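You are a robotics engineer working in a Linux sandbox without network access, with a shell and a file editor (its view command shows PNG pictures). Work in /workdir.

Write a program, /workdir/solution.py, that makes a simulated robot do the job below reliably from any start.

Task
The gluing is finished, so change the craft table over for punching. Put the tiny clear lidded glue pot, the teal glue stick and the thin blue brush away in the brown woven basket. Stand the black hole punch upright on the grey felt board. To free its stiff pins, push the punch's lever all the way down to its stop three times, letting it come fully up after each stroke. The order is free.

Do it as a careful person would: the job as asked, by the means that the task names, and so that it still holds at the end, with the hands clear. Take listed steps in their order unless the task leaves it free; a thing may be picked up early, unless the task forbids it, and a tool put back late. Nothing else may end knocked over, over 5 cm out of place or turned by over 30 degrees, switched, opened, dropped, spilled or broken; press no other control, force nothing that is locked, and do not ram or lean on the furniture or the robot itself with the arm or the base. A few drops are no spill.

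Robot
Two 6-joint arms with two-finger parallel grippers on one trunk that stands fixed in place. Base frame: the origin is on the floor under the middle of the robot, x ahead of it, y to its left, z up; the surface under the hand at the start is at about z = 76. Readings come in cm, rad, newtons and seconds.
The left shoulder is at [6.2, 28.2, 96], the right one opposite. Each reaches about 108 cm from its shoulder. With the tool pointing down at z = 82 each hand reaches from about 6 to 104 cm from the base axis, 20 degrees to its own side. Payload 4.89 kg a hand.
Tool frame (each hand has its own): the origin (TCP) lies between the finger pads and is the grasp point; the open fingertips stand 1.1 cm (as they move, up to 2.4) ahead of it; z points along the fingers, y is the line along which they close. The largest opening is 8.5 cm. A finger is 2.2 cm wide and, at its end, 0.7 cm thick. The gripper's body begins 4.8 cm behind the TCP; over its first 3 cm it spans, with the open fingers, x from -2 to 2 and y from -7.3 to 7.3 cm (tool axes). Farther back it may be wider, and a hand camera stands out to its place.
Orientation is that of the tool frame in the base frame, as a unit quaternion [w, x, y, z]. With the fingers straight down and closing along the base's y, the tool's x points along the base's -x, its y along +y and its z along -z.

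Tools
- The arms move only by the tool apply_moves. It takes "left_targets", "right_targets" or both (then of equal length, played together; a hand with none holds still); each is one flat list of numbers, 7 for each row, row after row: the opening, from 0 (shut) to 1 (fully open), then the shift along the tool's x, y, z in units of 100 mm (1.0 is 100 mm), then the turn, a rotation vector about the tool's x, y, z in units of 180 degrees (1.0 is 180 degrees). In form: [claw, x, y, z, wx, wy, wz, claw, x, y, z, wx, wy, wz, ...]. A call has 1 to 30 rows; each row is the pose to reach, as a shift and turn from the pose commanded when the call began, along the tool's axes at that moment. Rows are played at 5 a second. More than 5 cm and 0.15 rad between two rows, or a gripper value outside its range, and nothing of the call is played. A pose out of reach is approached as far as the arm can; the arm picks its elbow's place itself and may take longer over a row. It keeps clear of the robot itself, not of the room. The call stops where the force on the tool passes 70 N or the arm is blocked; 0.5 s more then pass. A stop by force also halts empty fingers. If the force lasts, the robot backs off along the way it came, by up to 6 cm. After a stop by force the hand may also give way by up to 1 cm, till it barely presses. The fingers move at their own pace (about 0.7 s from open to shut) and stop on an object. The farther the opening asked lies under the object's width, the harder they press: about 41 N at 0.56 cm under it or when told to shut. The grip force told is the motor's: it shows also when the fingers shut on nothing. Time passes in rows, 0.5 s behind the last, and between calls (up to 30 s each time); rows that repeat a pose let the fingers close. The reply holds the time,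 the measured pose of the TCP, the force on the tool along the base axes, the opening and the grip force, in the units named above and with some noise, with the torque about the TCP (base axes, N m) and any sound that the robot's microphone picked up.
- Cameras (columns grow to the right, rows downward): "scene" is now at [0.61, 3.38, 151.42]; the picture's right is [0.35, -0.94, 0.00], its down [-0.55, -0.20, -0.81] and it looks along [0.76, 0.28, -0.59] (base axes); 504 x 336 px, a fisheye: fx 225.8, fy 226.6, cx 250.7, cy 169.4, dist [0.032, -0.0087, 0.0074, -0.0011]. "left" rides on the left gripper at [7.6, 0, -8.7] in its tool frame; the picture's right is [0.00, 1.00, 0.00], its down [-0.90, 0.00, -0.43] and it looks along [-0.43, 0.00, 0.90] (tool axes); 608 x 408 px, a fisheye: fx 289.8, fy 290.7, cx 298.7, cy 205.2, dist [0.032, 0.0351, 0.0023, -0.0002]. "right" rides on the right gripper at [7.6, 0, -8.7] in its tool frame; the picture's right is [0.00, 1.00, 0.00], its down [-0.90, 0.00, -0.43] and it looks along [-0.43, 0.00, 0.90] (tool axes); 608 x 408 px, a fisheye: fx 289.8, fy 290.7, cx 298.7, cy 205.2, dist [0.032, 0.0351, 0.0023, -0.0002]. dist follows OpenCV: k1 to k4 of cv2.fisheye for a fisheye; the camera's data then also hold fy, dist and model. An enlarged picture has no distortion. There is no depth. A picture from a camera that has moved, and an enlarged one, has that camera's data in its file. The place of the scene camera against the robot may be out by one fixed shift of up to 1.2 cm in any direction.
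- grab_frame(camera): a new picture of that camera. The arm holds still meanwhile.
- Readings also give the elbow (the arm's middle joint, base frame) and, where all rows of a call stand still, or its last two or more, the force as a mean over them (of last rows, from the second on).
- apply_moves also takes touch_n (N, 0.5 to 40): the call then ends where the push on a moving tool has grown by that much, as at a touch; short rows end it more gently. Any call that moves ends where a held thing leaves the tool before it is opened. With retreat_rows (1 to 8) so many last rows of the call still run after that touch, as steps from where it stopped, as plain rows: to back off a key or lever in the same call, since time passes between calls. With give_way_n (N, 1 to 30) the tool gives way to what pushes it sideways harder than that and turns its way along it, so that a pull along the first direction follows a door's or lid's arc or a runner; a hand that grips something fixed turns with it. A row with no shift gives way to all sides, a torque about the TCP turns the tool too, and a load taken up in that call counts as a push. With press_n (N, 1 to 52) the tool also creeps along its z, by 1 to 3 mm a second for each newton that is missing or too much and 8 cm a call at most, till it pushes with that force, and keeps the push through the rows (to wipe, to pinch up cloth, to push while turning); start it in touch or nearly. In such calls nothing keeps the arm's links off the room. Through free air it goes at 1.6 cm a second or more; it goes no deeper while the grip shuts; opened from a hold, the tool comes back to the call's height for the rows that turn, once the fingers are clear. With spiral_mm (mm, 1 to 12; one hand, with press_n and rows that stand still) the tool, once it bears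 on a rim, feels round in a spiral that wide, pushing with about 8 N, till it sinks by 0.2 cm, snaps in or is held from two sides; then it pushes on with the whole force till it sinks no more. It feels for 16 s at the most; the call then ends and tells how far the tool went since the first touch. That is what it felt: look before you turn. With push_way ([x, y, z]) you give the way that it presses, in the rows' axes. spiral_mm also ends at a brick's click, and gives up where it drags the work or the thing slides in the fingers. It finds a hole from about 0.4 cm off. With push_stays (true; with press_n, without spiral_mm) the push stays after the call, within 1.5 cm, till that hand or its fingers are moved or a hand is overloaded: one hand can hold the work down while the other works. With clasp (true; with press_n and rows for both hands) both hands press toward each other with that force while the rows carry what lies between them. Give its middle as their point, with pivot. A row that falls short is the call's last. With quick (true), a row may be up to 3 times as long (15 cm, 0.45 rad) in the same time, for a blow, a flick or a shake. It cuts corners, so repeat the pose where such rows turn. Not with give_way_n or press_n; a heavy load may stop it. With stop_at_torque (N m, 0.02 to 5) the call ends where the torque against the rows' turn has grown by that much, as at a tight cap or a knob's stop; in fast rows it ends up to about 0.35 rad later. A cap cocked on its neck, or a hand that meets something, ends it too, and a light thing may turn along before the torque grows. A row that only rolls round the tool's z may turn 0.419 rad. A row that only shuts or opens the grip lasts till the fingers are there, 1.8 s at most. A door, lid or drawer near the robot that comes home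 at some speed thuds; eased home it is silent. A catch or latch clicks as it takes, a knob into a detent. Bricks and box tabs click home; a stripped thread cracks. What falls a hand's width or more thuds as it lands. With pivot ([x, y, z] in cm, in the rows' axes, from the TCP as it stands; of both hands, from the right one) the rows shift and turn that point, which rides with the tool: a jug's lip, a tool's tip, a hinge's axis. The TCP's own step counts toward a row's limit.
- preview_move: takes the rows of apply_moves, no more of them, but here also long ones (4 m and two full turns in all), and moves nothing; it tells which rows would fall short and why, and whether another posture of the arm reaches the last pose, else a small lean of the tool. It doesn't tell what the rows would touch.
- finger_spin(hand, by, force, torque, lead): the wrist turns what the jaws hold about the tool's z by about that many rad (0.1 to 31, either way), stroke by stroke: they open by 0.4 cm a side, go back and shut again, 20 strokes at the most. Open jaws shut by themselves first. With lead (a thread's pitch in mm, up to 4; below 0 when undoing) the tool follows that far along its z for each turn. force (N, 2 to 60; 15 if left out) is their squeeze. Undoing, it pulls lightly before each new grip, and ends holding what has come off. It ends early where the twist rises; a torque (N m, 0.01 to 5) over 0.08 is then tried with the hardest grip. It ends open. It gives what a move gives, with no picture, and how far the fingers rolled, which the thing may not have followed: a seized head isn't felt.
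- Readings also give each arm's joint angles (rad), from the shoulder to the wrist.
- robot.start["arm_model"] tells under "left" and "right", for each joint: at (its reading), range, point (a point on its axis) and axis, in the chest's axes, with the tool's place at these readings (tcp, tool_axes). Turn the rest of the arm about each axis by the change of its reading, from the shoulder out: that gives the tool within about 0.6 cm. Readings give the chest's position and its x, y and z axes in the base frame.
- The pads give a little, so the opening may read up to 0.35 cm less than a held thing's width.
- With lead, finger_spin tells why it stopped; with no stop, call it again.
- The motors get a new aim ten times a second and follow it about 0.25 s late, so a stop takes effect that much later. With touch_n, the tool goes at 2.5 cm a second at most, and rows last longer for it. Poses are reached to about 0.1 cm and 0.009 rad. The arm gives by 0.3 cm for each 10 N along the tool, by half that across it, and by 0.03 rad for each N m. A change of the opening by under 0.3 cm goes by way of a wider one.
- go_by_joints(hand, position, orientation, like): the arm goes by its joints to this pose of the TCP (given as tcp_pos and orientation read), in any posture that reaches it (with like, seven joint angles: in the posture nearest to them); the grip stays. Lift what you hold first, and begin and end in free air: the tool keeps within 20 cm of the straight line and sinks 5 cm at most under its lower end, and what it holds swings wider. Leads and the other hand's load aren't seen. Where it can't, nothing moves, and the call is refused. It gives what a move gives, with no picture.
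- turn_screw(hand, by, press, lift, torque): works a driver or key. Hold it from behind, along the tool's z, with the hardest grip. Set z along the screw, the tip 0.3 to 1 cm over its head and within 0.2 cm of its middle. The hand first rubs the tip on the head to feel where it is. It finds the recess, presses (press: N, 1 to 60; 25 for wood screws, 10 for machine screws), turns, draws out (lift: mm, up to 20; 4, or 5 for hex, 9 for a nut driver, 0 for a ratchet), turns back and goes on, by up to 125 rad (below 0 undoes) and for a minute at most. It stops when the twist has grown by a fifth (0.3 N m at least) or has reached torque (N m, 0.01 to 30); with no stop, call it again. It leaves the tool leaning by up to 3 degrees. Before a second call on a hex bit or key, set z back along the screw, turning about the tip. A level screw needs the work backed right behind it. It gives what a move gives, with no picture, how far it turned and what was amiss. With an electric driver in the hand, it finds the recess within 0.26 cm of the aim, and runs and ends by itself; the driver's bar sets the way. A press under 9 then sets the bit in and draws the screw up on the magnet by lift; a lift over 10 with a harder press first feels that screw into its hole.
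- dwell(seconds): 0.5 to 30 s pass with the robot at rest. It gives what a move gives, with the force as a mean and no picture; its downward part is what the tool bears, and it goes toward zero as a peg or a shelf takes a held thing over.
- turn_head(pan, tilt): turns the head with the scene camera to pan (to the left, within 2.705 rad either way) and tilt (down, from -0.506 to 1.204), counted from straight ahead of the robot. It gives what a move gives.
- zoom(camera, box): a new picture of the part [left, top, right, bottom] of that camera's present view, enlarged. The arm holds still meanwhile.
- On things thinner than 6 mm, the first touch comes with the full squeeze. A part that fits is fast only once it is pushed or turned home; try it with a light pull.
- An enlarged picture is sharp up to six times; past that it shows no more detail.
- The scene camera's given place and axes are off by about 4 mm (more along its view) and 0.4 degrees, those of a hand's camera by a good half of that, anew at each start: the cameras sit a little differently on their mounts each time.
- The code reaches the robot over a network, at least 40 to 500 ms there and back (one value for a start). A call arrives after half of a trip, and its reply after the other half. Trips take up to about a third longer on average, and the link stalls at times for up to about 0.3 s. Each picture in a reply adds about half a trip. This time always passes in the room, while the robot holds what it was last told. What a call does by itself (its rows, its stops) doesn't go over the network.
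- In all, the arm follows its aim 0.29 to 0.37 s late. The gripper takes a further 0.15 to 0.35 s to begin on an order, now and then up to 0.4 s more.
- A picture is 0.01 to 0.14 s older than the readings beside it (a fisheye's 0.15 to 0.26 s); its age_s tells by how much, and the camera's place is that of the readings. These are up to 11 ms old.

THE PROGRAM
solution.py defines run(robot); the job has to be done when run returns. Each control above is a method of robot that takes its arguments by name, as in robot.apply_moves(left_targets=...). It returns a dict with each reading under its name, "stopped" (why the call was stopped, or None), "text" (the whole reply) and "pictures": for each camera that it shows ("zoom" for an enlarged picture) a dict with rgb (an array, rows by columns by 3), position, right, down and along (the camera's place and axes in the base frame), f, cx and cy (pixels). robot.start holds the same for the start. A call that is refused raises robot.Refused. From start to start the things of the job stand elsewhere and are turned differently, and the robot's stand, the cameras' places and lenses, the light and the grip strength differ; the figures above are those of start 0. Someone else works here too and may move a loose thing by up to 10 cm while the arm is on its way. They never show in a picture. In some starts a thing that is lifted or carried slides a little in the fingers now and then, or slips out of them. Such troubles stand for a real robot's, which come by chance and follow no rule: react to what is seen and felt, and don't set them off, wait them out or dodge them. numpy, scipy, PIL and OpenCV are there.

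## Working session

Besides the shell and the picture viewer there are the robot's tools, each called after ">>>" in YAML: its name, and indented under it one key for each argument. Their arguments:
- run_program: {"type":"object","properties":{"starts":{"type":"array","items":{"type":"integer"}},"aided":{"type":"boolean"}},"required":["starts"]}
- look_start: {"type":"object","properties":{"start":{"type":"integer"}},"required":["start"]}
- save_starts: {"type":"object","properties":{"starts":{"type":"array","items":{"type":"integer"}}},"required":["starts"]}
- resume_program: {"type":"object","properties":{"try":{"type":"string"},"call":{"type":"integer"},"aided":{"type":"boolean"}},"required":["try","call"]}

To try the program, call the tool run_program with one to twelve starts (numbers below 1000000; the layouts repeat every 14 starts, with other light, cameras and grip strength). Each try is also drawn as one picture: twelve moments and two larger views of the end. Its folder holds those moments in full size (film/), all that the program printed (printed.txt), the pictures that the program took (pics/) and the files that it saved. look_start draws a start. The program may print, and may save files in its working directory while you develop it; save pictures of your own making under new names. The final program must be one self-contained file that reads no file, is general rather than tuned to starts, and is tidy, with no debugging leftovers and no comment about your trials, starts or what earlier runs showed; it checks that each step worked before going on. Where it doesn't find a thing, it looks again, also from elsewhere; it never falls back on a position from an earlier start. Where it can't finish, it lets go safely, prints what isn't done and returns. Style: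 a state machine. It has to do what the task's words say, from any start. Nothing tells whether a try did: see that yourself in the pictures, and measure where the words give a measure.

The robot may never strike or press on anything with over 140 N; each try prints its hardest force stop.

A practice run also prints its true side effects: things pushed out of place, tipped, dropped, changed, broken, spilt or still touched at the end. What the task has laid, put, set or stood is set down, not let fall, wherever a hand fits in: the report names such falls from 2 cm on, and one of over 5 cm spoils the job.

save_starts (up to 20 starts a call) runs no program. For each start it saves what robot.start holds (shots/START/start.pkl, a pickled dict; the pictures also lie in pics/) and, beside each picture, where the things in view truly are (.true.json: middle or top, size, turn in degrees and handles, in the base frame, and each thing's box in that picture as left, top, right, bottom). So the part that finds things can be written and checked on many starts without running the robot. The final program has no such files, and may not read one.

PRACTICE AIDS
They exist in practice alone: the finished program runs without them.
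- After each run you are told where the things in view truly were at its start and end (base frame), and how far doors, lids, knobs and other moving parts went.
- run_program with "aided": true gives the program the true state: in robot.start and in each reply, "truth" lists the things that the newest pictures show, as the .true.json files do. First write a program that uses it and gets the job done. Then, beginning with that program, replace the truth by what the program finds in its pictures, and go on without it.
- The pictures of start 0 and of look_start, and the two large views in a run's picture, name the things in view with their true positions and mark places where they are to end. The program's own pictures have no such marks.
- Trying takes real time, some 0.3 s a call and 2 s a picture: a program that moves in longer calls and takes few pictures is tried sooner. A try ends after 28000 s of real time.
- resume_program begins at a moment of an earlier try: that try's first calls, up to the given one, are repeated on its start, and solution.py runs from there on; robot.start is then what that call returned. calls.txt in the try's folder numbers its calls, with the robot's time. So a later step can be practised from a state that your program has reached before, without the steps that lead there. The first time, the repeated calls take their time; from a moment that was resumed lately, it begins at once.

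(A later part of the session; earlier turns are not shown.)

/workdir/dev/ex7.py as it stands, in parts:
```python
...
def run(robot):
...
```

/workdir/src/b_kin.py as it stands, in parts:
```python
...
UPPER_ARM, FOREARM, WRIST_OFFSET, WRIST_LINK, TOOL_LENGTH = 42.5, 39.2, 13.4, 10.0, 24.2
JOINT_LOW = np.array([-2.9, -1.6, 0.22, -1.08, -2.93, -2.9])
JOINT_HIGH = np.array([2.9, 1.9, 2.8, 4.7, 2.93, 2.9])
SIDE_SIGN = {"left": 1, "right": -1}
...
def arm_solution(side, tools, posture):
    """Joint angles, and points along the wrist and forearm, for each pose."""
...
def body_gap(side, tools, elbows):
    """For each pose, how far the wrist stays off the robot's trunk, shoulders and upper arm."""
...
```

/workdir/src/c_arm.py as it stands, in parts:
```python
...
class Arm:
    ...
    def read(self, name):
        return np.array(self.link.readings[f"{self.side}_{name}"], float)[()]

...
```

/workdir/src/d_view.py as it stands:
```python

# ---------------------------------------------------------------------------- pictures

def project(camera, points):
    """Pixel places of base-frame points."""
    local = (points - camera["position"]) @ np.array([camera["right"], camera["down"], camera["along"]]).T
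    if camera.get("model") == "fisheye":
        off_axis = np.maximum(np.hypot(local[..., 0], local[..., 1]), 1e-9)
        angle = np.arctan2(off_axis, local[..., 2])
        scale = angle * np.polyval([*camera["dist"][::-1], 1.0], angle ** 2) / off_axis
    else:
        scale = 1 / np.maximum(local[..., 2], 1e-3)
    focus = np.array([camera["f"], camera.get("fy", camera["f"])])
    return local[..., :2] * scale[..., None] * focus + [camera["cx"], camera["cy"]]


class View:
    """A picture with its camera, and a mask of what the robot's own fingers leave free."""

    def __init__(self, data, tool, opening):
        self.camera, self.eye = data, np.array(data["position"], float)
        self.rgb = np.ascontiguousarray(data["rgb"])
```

View /workdir/dev/t.png

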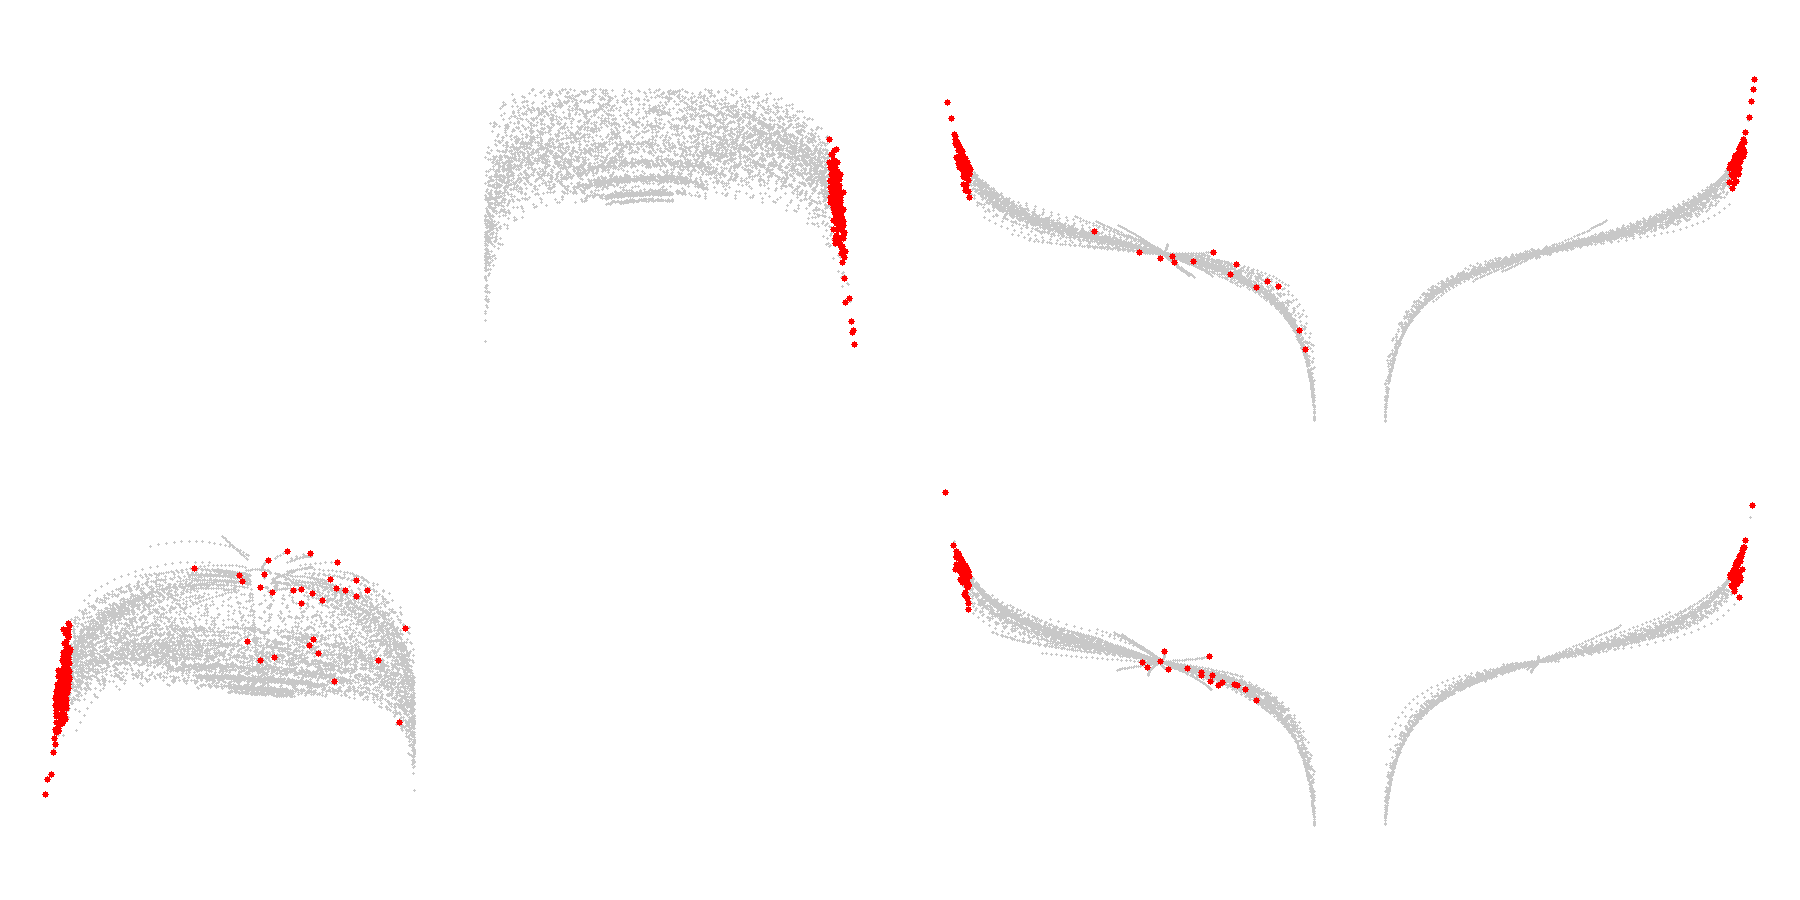

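```bash
cd /workdir; cat > dev/selfcol3.py <<'EOF'
import sys; sys.path.insert(0,'dev'); from selfcol import *
import pickle
OK,BAD,Jo,Jb,Fo,Fb=pickle.load(open('/tmp/sc.pkl','rb'))
a=np.abs(Jb[:,4]); print(np.sort(a[a>2.3])[:12])
for i in np.where(a<2.65)[0]:
    t=BAD[i][0]; J,l=arm_solution('right',t,BAD[i][1])
    print(Jb[i],{k:round(float(Fb[k][i]),1) for k in('wr-pan','wr-shoulder','wr-upper','wr-trunk','wr-bar','kn-shoulder','kn-upper')},body_gap('right',t,l[:,-1]))
P=np.vstack([o[0] for o in OK]); g=np.concatenate([body_gap('right',o[0],arm_solution('right',*o)[1][:,-1]) for o in OK]); print((g<0).mean(),(g<1.2).mean())
for k in('wr-pan','wr-shoulder','wr-upper','wr-trunk','wr-bar'): print(k,np.sort(Fo[k])[:6])
EOF
python3 dev/selfcol3.py
```

```text
[2.71 2.71 2.71 2.72 2.72 2.72 2.72 2.72 2.72 2.72 2.72 2.72]
[-0.91 -0.31  2.64  0.3  -0.51  1.26] {'wr-pan': 15.7, 'wr-shoulder': 11.2, 'wr-upper': 11.3, 'wr-trunk': 47.8, 'wr-bar': 29.2, 'kn-shoulder': 20.4, 'kn-upper': 18.7} [-2.7]
[-0.65  0.1   2.72  0.84 -0.59  1.3 ] {'wr-pan': 16.6, 'wr-shoulder': 12.3, 'wr-upper': 12.5, 'wr-trunk': 45.6, 'wr-bar': 23.2, 'kn-shoulder': 17.5, 'kn-upper': 16.1} [-1.5]
[-0.6   0.1   2.72  0.92 -0.86  1.35] {'wr-pan': 17.1, 'wr-shoulder': 12.7, 'wr-upper': 12.8, 'wr-trunk': 45.1, 'wr-bar': 23.3, 'kn-shoulder': 17.5, 'kn-upper': 16.1} [-0.95]
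[-0.44  0.21  2.77  1.14 -1.16 -1.68] {'wr-pan': 16.7, 'wr-shoulder': 12.6, 'wr-upper': 12.6, 'wr-trunk': 41.2, 'wr-bar': 20.5, 'kn-shoulder': 15.6, 'kn-upper': 14.4} [-1.57]
[-0.21 -0.    2.72  0.91 -1.48 -1.64] {'wr-pan': 17.6, 'wr-shoulder': 11.9, 'wr-upper': 12.0, 'wr-trunk': 37.3, 'wr-bar': 22.5, 'kn-shoulder': 17.3, 'kn-upper': 16.0} [-0.9]
[-0.7  -0.02  2.71  0.82 -0.98 -1.74] {'wr-pan': 17.0, 'wr-shoulder': 11.9, 'wr-upper': 12.0, 'wr-trunk': 46.2, 'wr-bar': 24.8, 'kn-shoulder': 17.8, 'kn-upper': 16.4} [-1.1]
[-0.78 -0.41  2.62  0.36 -0.94 -1.81] {'wr-pan': 16.4, 'wr-shoulder': 11.9, 'wr-upper': 11.9, 'wr-trunk': 45.8, 'wr-bar': 30.7, 'kn-shoulder': 21.1, 'kn-upper': 19.4} [-2.27]
[-0.77  0.2   2.77  1.13 -1.   -1.78] {'wr-pan': 16.4, 'wr-shoulder': 12.5, 'wr-upper': 12.6, 'wr-trunk': 46.5, 'wr-bar': 21.5, 'kn-shoulder': 15.5, 'kn-upper': 14.3} [-1.67]
[-0.97  0.3   2.68  0.55 -0.32  0.77] {'wr-pan': 15.9, 'wr-shoulder': 11.7, 'wr-upper': 12.0, 'wr-trunk': 49.6, 'wr-bar': 22.5, 'kn-shoulder': 19.1, 'kn-upper': 17.6} [-2.41]
[-0.17 -0.33  2.63  0.47 -0.97  1.52] {'wr-pan': 16.9, 'wr-shoulder': 12.3, 'wr-upper': 12.4, 'wr-trunk': 37.1, 'wr-bar': 28.1, 'kn-shoulder': 20.9, 'kn-upper': 19.2} [-1.41]
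[-0.16  0.03  2.74  0.96 -1.51  1.52] {'wr-pan': 17.5, 'wr-shoulder': 11.8, 'wr-upper': 11.9, 'wr-trunk': 36.2, 'wr-bar': 21.4, 'kn-shoulder': 16.8, 'kn-upper': 15.5} [-1.1]
[-0.31 -0.02  2.7   0.86 -1.35  1.47] {'wr-pan': 17.9, 'wr-shoulder': 12.4, 'wr-upper': 12.4, 'wr-trunk': 39.7, 'wr-bar': 23.9, 'kn-shoulder': 18.2, 'kn-upper': 16.7} [-0.5]
[-0.15 -0.48  2.6   0.3  -1.36 -1.63] {'wr-pan': 17.1, 'wr-shoulder': 12.3, 'wr-upper': 12.0, 'wr-trunk': 35.1, 'wr-bar': 30.2, 'kn-shoulder': 22.0, 'kn-upper': 20.1} [-2.48]
[-0.35 -0.55  2.61  0.15 -0.82 -1.8 ] {'wr-pan': 15.9, 'wr-shoulder': 11.9, 'wr-upper': 11.5, 'wr-trunk': 37.6, 'wr-bar': 31.2, 'kn-shoulder': 21.9, 'kn-upper': 20.0} [-3.8]
[-0.39  0.13  2.76  1.07 -1.3  -1.69] {'wr-pan': 16.9, 'wr-shoulder': 12.0, 'wr-upper': 12.0, 'wr-trunk': 40.1, 'wr-bar': 21.2, 'kn-shoulder': 15.8, 'kn-upper': 14.5} [-1.5]
[-0.46 -0.08  2.67  0.74 -1.06 -1.73] {'wr-pan': 17.8, 'wr-shoulder': 12.7, 'wr-upper': 12.8, 'wr-trunk': 43.1, 'wr-bar': 26.0, 'kn-shoulder': 19.3, 'kn-upper': 17.8} [-0.34]
[-0.59 -0.06  2.7   0.76 -0.91 -1.79] {'wr-pan': 17.1, 'wr-shoulder': 12.0, 'wr-upper': 12.1, 'wr-trunk': 44.7, 'wr-bar': 25.3, 'kn-shoulder': 18.3, 'kn-upper': 16.9} [-1.01]
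[-0.54  0.22  2.75  1.06 -0.8  -1.81] {'wr-pan': 16.5, 'wr-shoulder': 12.9, 'wr-upper': 13.0, 'wr-trunk': 43.5, 'wr-bar': 21.1, 'kn-shoulder': 16.3, 'kn-upper': 15.0} [-1.55]
[-0.96  0.07  2.71  0.84 -0.75 -1.84] {'wr-pan': 17.0, 'wr-shoulder': 12.5, 'wr-upper': 12.7, 'wr-trunk': 50.5, 'wr-bar': 24.0, 'kn-shoulder': 18.0, 'kn-upper': 16.6} [-1.03]
[-0.3   0.02  2.71  0.86 -0.81  1.43] {'wr-pan': 17.0, 'wr-shoulder': 12.4, 'wr-upper': 12.5, 'wr-trunk': 40.0, 'wr-bar': 23.0, 'kn-shoulder': 17.7, 'kn-upper': 16.3} [-1.02]
[-0.65  0.06  2.7   0.79 -0.67  1.25] {'wr-pan': 16.9, 'wr-shoulder': 12.4, 'wr-upper': 12.5, 'wr-trunk': 45.9, 'wr-bar': 24.0, 'kn-shoulder': 18.1, 'kn-upper': 16.7} [-1.2]
[-0.18 -0.45  2.6   0.32 -1.25  1.44] {'wr-pan': 17.3, 'wr-shoulder': 12.7, 'wr-upper': 12.5, 'wr-trunk': 36.1, 'wr-bar': 30.3, 'kn-shoulder': 22.2, 'kn-upper': 20.3} [-2.07]
[-0.23  0.09  2.74  1.01 -1.82  1.68] {'wr-pan': 18.1, 'wr-shoulder': 12.3, 'wr-upper': 12.3, 'wr-trunk': 37.2, 'wr-bar': 21.4, 'kn-shoulder': 16.7, 'kn-upper': 15.4} [-1.]
[-0.55 -0.02  2.7   0.84 -1.12  1.45] {'wr-pan': 17.5, 'wr-shoulder': 12.3, 'wr-upper': 12.4, 'wr-trunk': 44.1, 'wr-bar': 24.8, 'kn-shoulder': 18.1, 'kn-upper': 16.7} [-0.69]
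[-1.31 -0.46  2.58 -0.18 -0.36  0.92] {'wr-pan': 16.1, 'wr-shoulder': 12.7, 'wr-upper': 11.4, 'wr-trunk': 49.8, 'wr-bar': 33.4, 'kn-shoulder': 22.7, 'kn-upper': 20.7} [-4.5]
[-0.39 -0.07  2.72  0.82 -1.27  1.49] {'wr-pan': 17.0, 'wr-shoulder': 11.2, 'wr-upper': 11.2, 'wr-trunk': 40.3, 'wr-bar': 24.0, 'kn-shoulder': 17.4, 'kn-upper': 16.0} [-1.36]
[-0.41 -0.37  2.62  0.45 -1.44 -1.67] {'wr-pan': 17.5, 'wr-shoulder': 12.3, 'wr-upper': 12.2, 'wr-trunk': 40.3, 'wr-bar': 29.9, 'kn-shoulder': 21.2, 'kn-upper': 19.5} [-1.46]
[-0.76  0.15  2.73  0.92 -0.67 -1.93] {'wr-pan': 16.5, 'wr-shoulder': 12.4, 'wr-upper': 12.5, 'wr-trunk': 47.1, 'wr-bar': 22.5, 'kn-shoulder': 16.9, 'kn-upper': 15.6} [-1.6]
[-0.17  0.04  2.73  0.97 -1.33 -1.55] {'wr-pan': 17.5, 'wr-shoulder': 12.3, 'wr-upper': 12.4, 'wr-trunk': 37.0, 'wr-bar': 21.7, 'kn-shoulder': 17.1, 'kn-upper': 15.8} [-0.79]
[-0.21 -0.38  2.62  0.42 -1.   -1.59] {'wr-pan': 16.9, 'wr-shoulder': 12.4, 'wr-upper': 12.4, 'wr-trunk': 37.5, 'wr-bar': 29.1, 'kn-shoulder': 21.3, 'kn-upper': 19.5} [-1.67]
[-0.63  0.    2.7   0.85 -1.06 -1.71] {'wr-pan': 17.6, 'wr-shoulder': 12.6, 'wr-upper': 12.7, 'wr-trunk': 45.8, 'wr-bar': 25.0, 'kn-shoulder': 18.3, 'kn-upper': 16.9} [-0.55]
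0.017390701863784382 0.038799972285734084
wr-pan [16.24 16.36 16.47 16.57 16.81 16.84]
wr-shoulder [11.92 12.39 12.41 12.44 12.64 12.65]
wr-upper [ 9.15  9.19  9.43  9.74  9.86 10.01]
wr-trunk [ 7.52  8.94  9.08 10.36 10.37 11.21]
wr-bar [12.67 12.74 12.9  12.96 13.12 13.19]
```

```bash
cd /workdir; sed -i 's/JOINT_LOW = np.array(\[-2.9, -1.6, 0.22, -1.08, -2.93, -2.9\])/JOINT_LOW = np.array([-2.9, -1.6, 0.22, -1.08, -2.62, -2.9])/; s/JOINT_HIGH = np.array(\[2.9, 1.9, 2.8, 4.7, 2.93, 2.9\])/JOINT_HIGH = np.array([2.9, 1.9, 2.8, 4.7, 2.62, 2.9])/' src/b_kin.py; python3 dev/plantest.py | cut -d'|' -f1,5- | cut -c1-200; cat > dev/data.py <<'EOF'
import json,glob,os,cv2,numpy as np
from scipy.spatial.transform import Rotation
def pics(run):
    """(tag, picture dict, log entry, file) of each picture of a run."""
    log=json.load(open(f'{run}/log.json')); fs=[f for f in sorted(glob.glob(f'{run}/pics/*.png')) if not os.path.basename(f).startswith('000')]
    assert len(fs)==len(log),(run,len(fs),len(log))
    for f,l in zip(fs,log): yield l['tag'],f,l
def load(f):
    d=json.load(open(f[:-4]+'.json')); d={k:(np.array(v) if isinstance(v,list) else v) for k,v in d.items()}
    d['rgb']=cv2.imread(f)[:,:,::-1].copy(); return d
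def sheet(ims,cols,W,out='/workdir/dev/t.png',labels=None):
    o=[]
    for i,im in enumerate(ims):
        if im.ndim==2: im=np.dstack([im]*3)
        if im.dtype!=np.uint8: im=np.clip(im*255,0,255).astype(np.uint8)
        im=cv2.resize(im[:,:,::-1],(W,int(W*im.shape[0]/im.shape[1])),interpolation=cv2.INTER_AREA if W<im.shape[1] else cv2.INTER_LINEAR).copy()
        if labels: cv2.putText(im,str(labels[i]),(3,14),0,0.5,(0,255,255),1)
        o.append(im)
    H=max(i.shape[0] for i in o); o=[np.pad(i,((0,H-i.shape[0]),(0,0),(0,0))) for i in o]
    while len(o)%cols: o.append(o[0]*0)
    cv2.imwrite(out,np.vstack([np.hstack(o[i:i+cols]) for i in range(0,len(o),cols)]))
EOF
python3 - <<'EOF'
import sys; sys.path.insert(0,'/workdir/dev')
from data import *
for i,(t,f,l) in enumerate(pics('/workdir/runs/009_start1')): print(i,t,os.path.basename(f),l['side'],end=' | ')
print(open('/workdir/runs/009_start1/pics/000_left.json').read()); print(open(sorted(glob.glob('/workdir/runs/009_start1/pics/*zoom.json'))[0]).read())
ims=[]
for s in range(1,13):
    P=list(pics(f'/workdir/runs/009_start{s}')); ims+=[load(P[0][1])['rgb'],load(P[2][1])['rgb']]
sheet(ims,6,320)
EOF
```

```text
0 front 171 post -1 swing 0 turn 30 cost 0.5 t 0.1 
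1 front 17 post 1 swing 0 turn -30 cost 0.5 t 0.1 
2 front -10 post 1 swing -35 turn 0 cost 0.2 t 0.2 
3 front 67 post 1 swing -18 turn -60 cost 1.1 t 0.1 
4 front -21 post 1 swing -0 turn -15 cost 0.3 t 0.1 
5 front 125 post -1 swing 18 turn 60 cost 1.0 t 0.1 
6 front 41 post 1 swing 0 turn -75 cost 1.3 t 0.1 
7 front 112 post 1 swing -18 turn -120 cost 2.2 t 0.1 
8 front 162 post -1 swing -18 turn 45 cost 0.8 t 0.1 
9 front 80 post 1 swing -35 turn -60 cost 1.3 t 0.2 
10 front 29 post 1 swing 0 turn -60 cost 1.0 t 0.1 
11 front -151 post 1 swing 0 turn 60 cost 1.8 t 0.1 
12 front 40 post 1 swing 0 turn -45 cost 0.8 t 0.1 
13 front 42 post 1 swing -0 turn -75 cost 1.3 t 0.1 
0 find basket 005_zoom.png left | 1 find basket 006_left.png left | 2 find basket 010_zoom.png left | 3 find basket 011_left.png left | 4 find glue pot 017_zoom.png left | 5 confirm glue pot 023_zoom.png left | 6 confirm basket 036_left.png left | 7 confirm basket 037_zoom.png left | 8 into basket 055_zoom.png left | 9 find glue stick 059_zoom.png left | 10 confirm glue stick 064_zoom.png left | 11 confirm basket 077_left.png left | 12 confirm basket 078_zoom.png left | 13 into basket 096_zoom.png left | 14 find brush 099_zoom.png left | 15 confirm brush 108_zoom.png left | 16 confirm basket 123_left.png left | 17 confirm basket 124_zoom.png left | 18 into basket 144_zoom.png left | 19 find felt board 149_zoom.png right | 20 find felt board 152_zoom.png scene | 21 find hole punch 155_zoom.png right | 22 find hole punch 158_zoom.png right | 23 find hole punch 162_zoom.png right | 24 find hole punch 168_zoom.png right | 25 confirm hole punch 177_zoom.png right | 26 confirm felt board 188_right.png right | 27 confirm felt board 190_zoom.png scene | 28 find felt board 203_zoom.png right | 29 find hole punch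 206_zoom.png right | 30 find hole punch 210_zoom.png right | 31 find hole punch 213_zoom.png right | 32 confirm hole punch 218_zoom.png right | {"position": [46.98, 13.32, 124.54], "right": [0.0004, 1.0, 0.0004], "down": [0.9024, -0.0006, 0.4309], "along": [0.4309, 0.0001, -0.9024], "f": 289.8, "cx": 298.7, "cy": 205.2, "fy": 290.7, "dist": [0.032, 0.0351, 0.0023, -0.0002], "model": "fisheye", "age_s": 0.231}
{"position": [54.96, 23.96, 128.1], "right": [0.0003, 1.0, -0.0017], "down": [0.9946, -0.0001, 0.1037], "along": [0.1037, -0.0018, -0.9946], "f": 554.5, "cx": 302.1, "cy": 378.9, "age_s": 0.222}
```

View /workdir/dev/t.png

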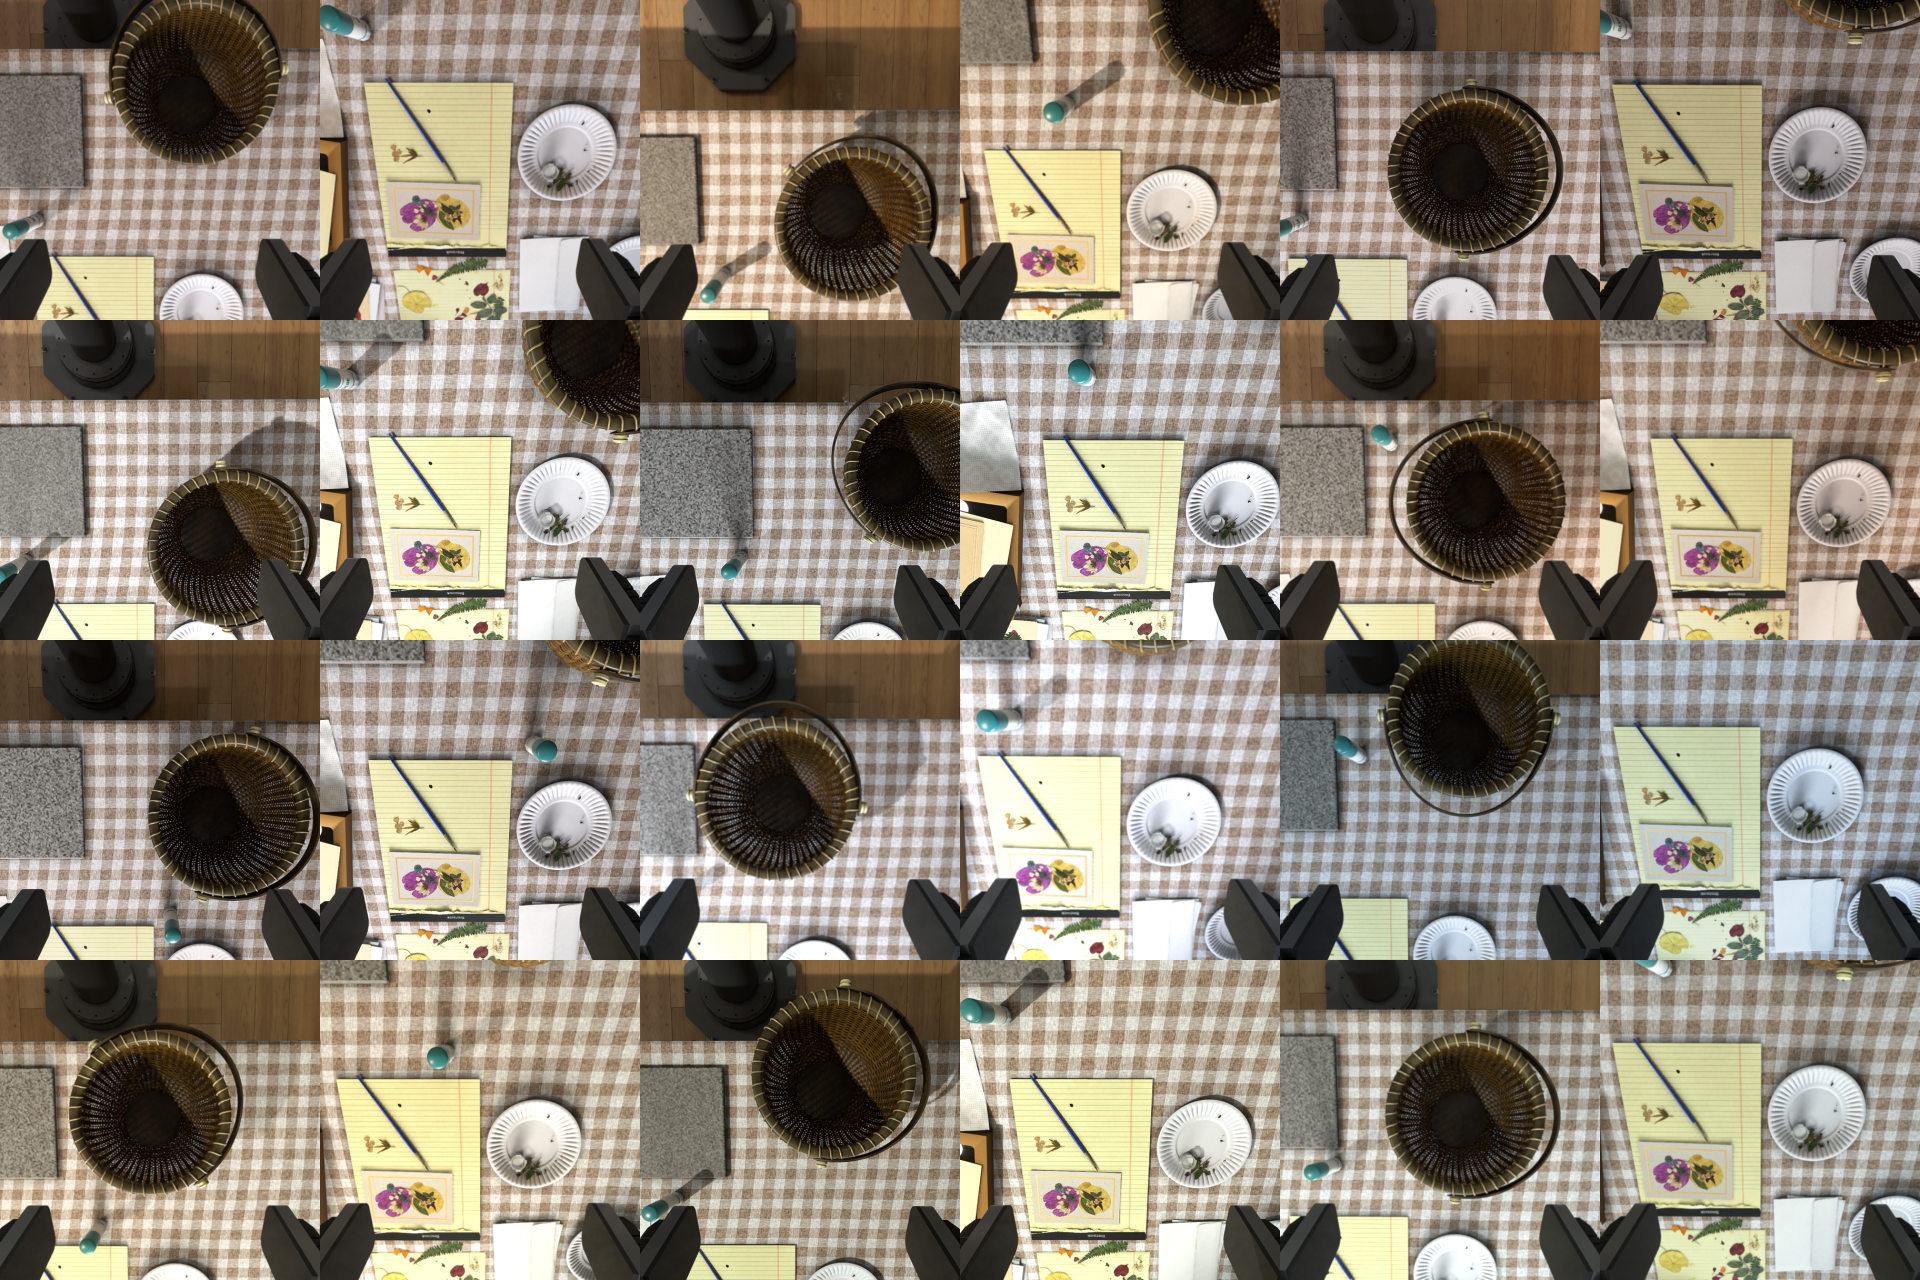

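```bash
cd /workdir; python3 - <<'EOF'
import sys; sys.path.insert(0,'/workdir/dev')
from data import *
ims=[]
for s in range(1,13):
    P=list(pics(f'/workdir/runs/009_start{s}')); ims+=[load(P[4][1])['rgb'],load(P[5][1])['rgb']]
sheet(ims,6,320)
ims=[]
for s in (1,4,6,10):
    P=list(pics(f'/workdir/runs/009_start{s}')); ims+=[load(P[i][1])['rgb'] for i in (21,22,23,25,26,27)]
sheet(ims,6,320,'dev/t2.png')
EOF
```

```text
(no output)
```

View /workdir/dev/t.png

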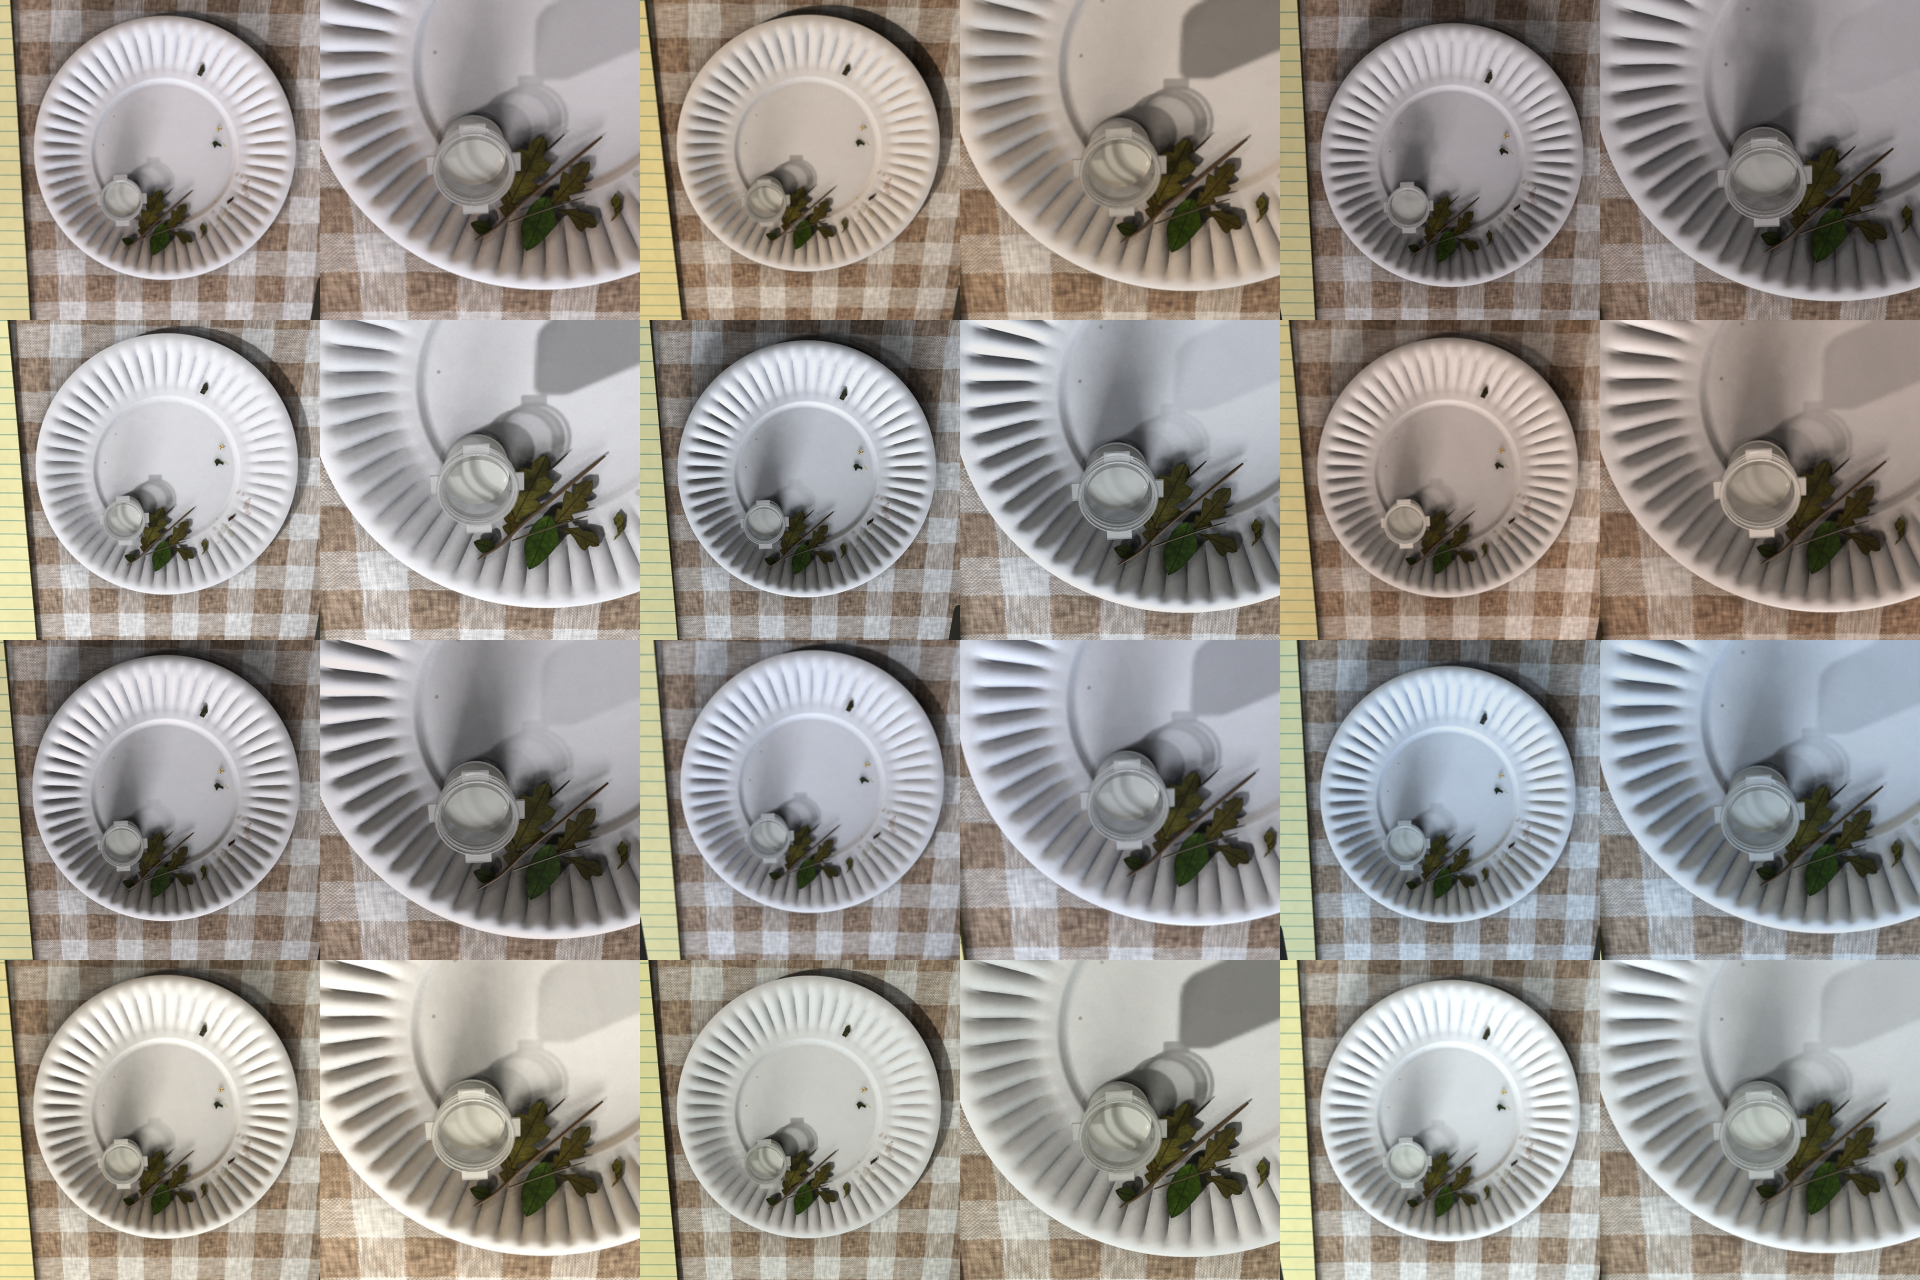

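View /workdir/dev/t2.png

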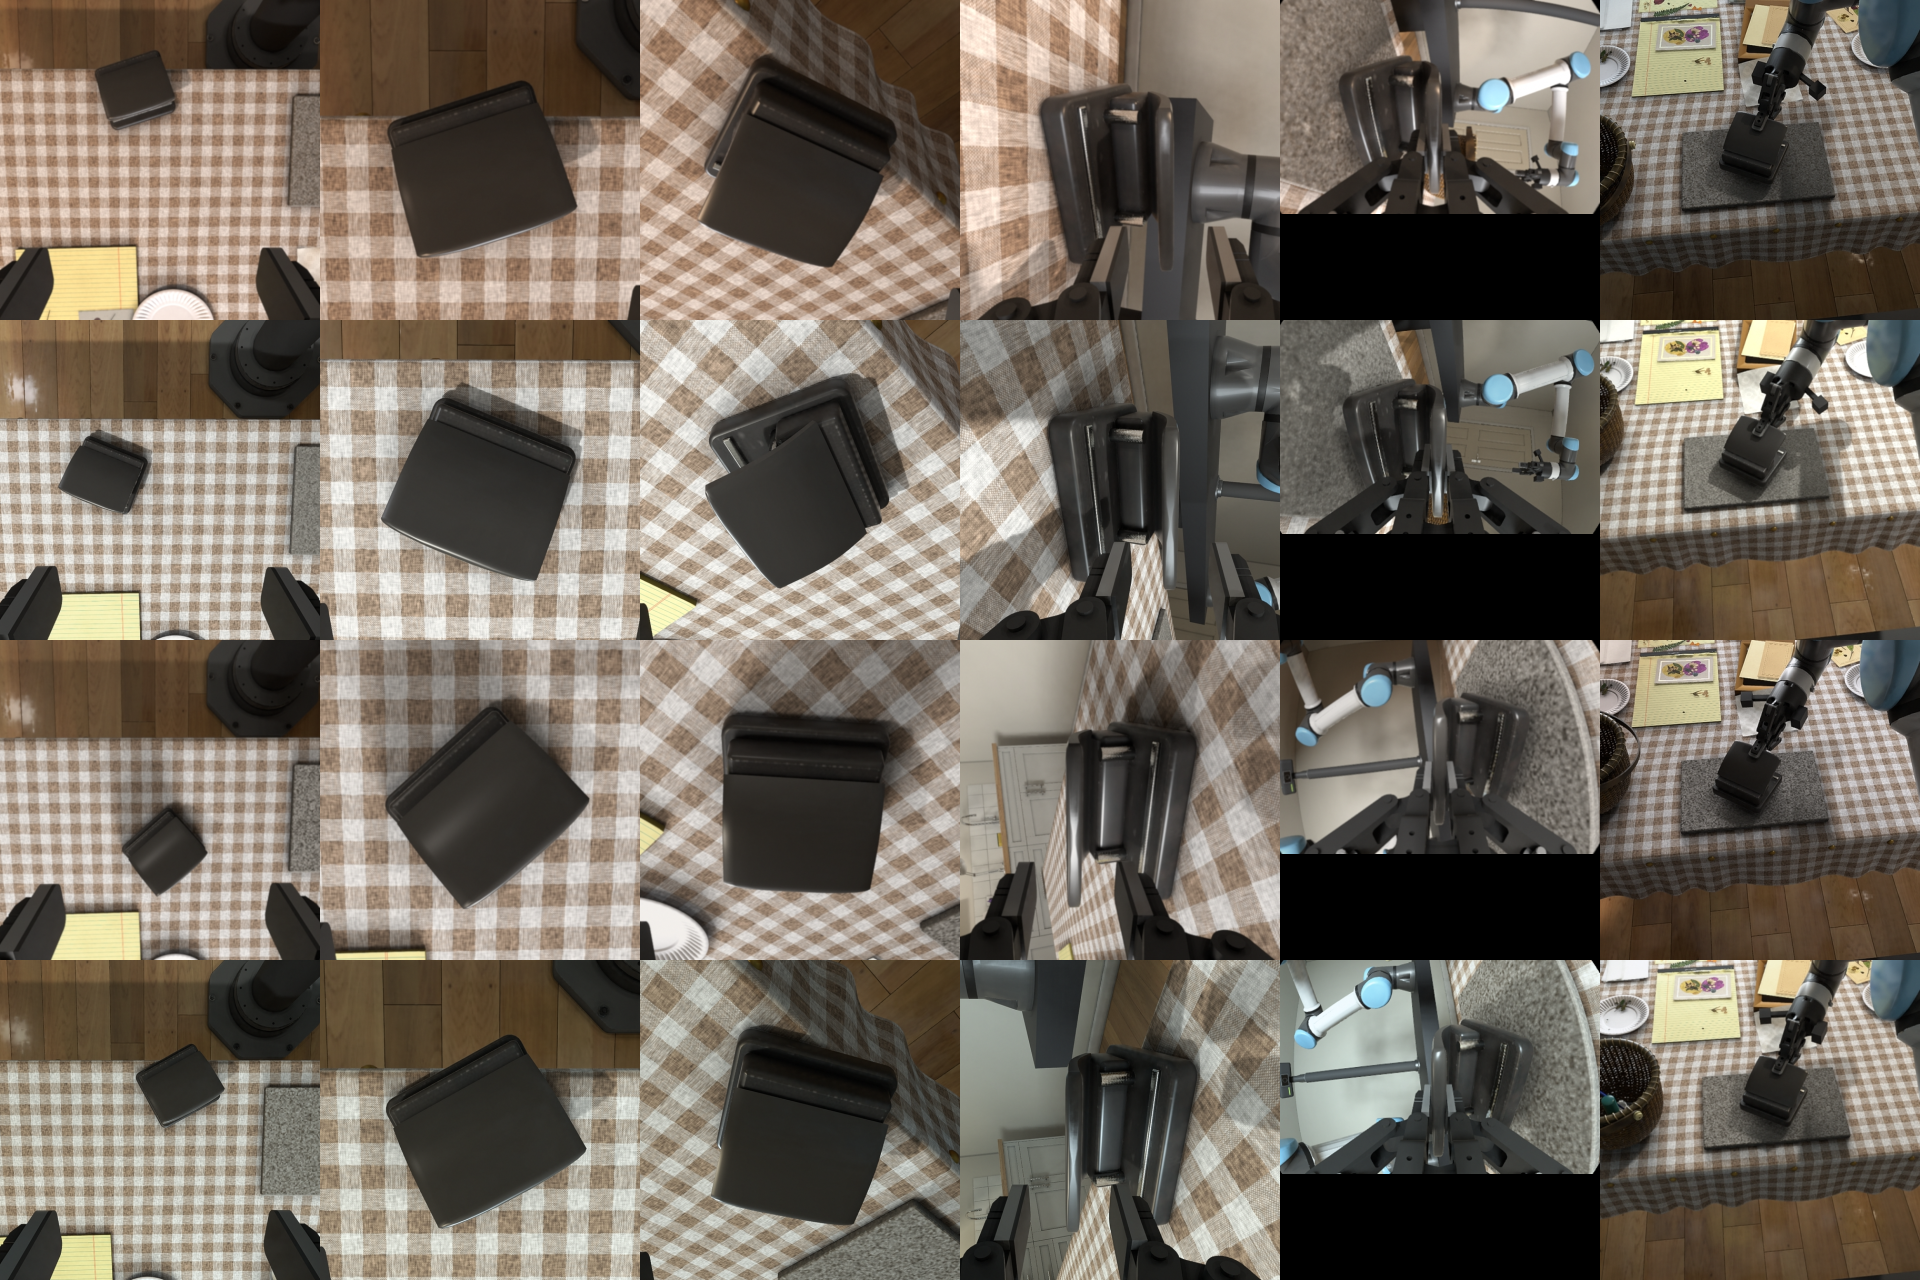

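```bash
cd /workdir; ls runs; cat src/d_view.py | tail -12; python3 - <<'EOF'
import json
L=json.load(open('runs/009_start1/log.json'))
print({k:v for k,v in L[5].items() if k!='truth'}); print(L[5]['truth']['glue pot']); print(L[5]['truth'].keys()); print(L[22]['truth']['hole punch']); print(L[22]['truth']['felt ironing board'])
EOF
```

```text
002_start0
003_start0
004_start0
004_start1
005_start0
006_start0
007_start0
008_start0
009_start1
009_start10
009_start11
009_start12
009_start2
009_start3
009_start4
009_start5
009_start6
009_start7
009_start8
009_start9
010_start14
010_start15
010_start16
        scale = 1 / np.maximum(local[..., 2], 1e-3)
    focus = np.array([camera["f"], camera.get("fy", camera["f"])])
    return local[..., :2] * scale[..., None] * focus + [camera["cx"], camera["cy"]]


class View:
    """A picture with its camera, and a mask of what the robot's own fingers leave free."""

    def __init__(self, data, tool, opening):
        self.camera, self.eye = data, np.array(data["position"], float)
        self.rgb = np.ascontiguousarray(data["rgb"])

{'tag': 'confirm glue pot', 'side': 'left', 'tcp': [84.06, 29.13, 85.41], 'quat': [0.0, 0.001, 1.0, -0.001], 'width': 8.49}
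{'name': 'glue pot', 'centre': [84.1, 29.2, 77.2], 'size': [2.2, 2.1, 2.1], 'yaw': -178.0, 'tilt': 2, 'foot_top_z': [76.1, 78.3]}
dict_keys(['glue stick', 'woven basket', 'glue pot', 'glue brush', 'hole punch', 'hole punch lever', 'felt ironing board', 'paper plate'])
{'name': 'hole punch', 'centre': [38.8, -45.9, 77.9], 'size': [11.5, 10.5, 3.8], 'yaw': 107.0, 'tilt': 0, 'foot_top_z': [76.0, 79.8]}
{'name': 'felt ironing board', 'centre': [49.0, -4.0, 76.6], 'size': [30.0, 19.0, 1.2], 'yaw': -90.0, 'tilt': 0, 'foot_top_z': [76.0, 77.2]}
```

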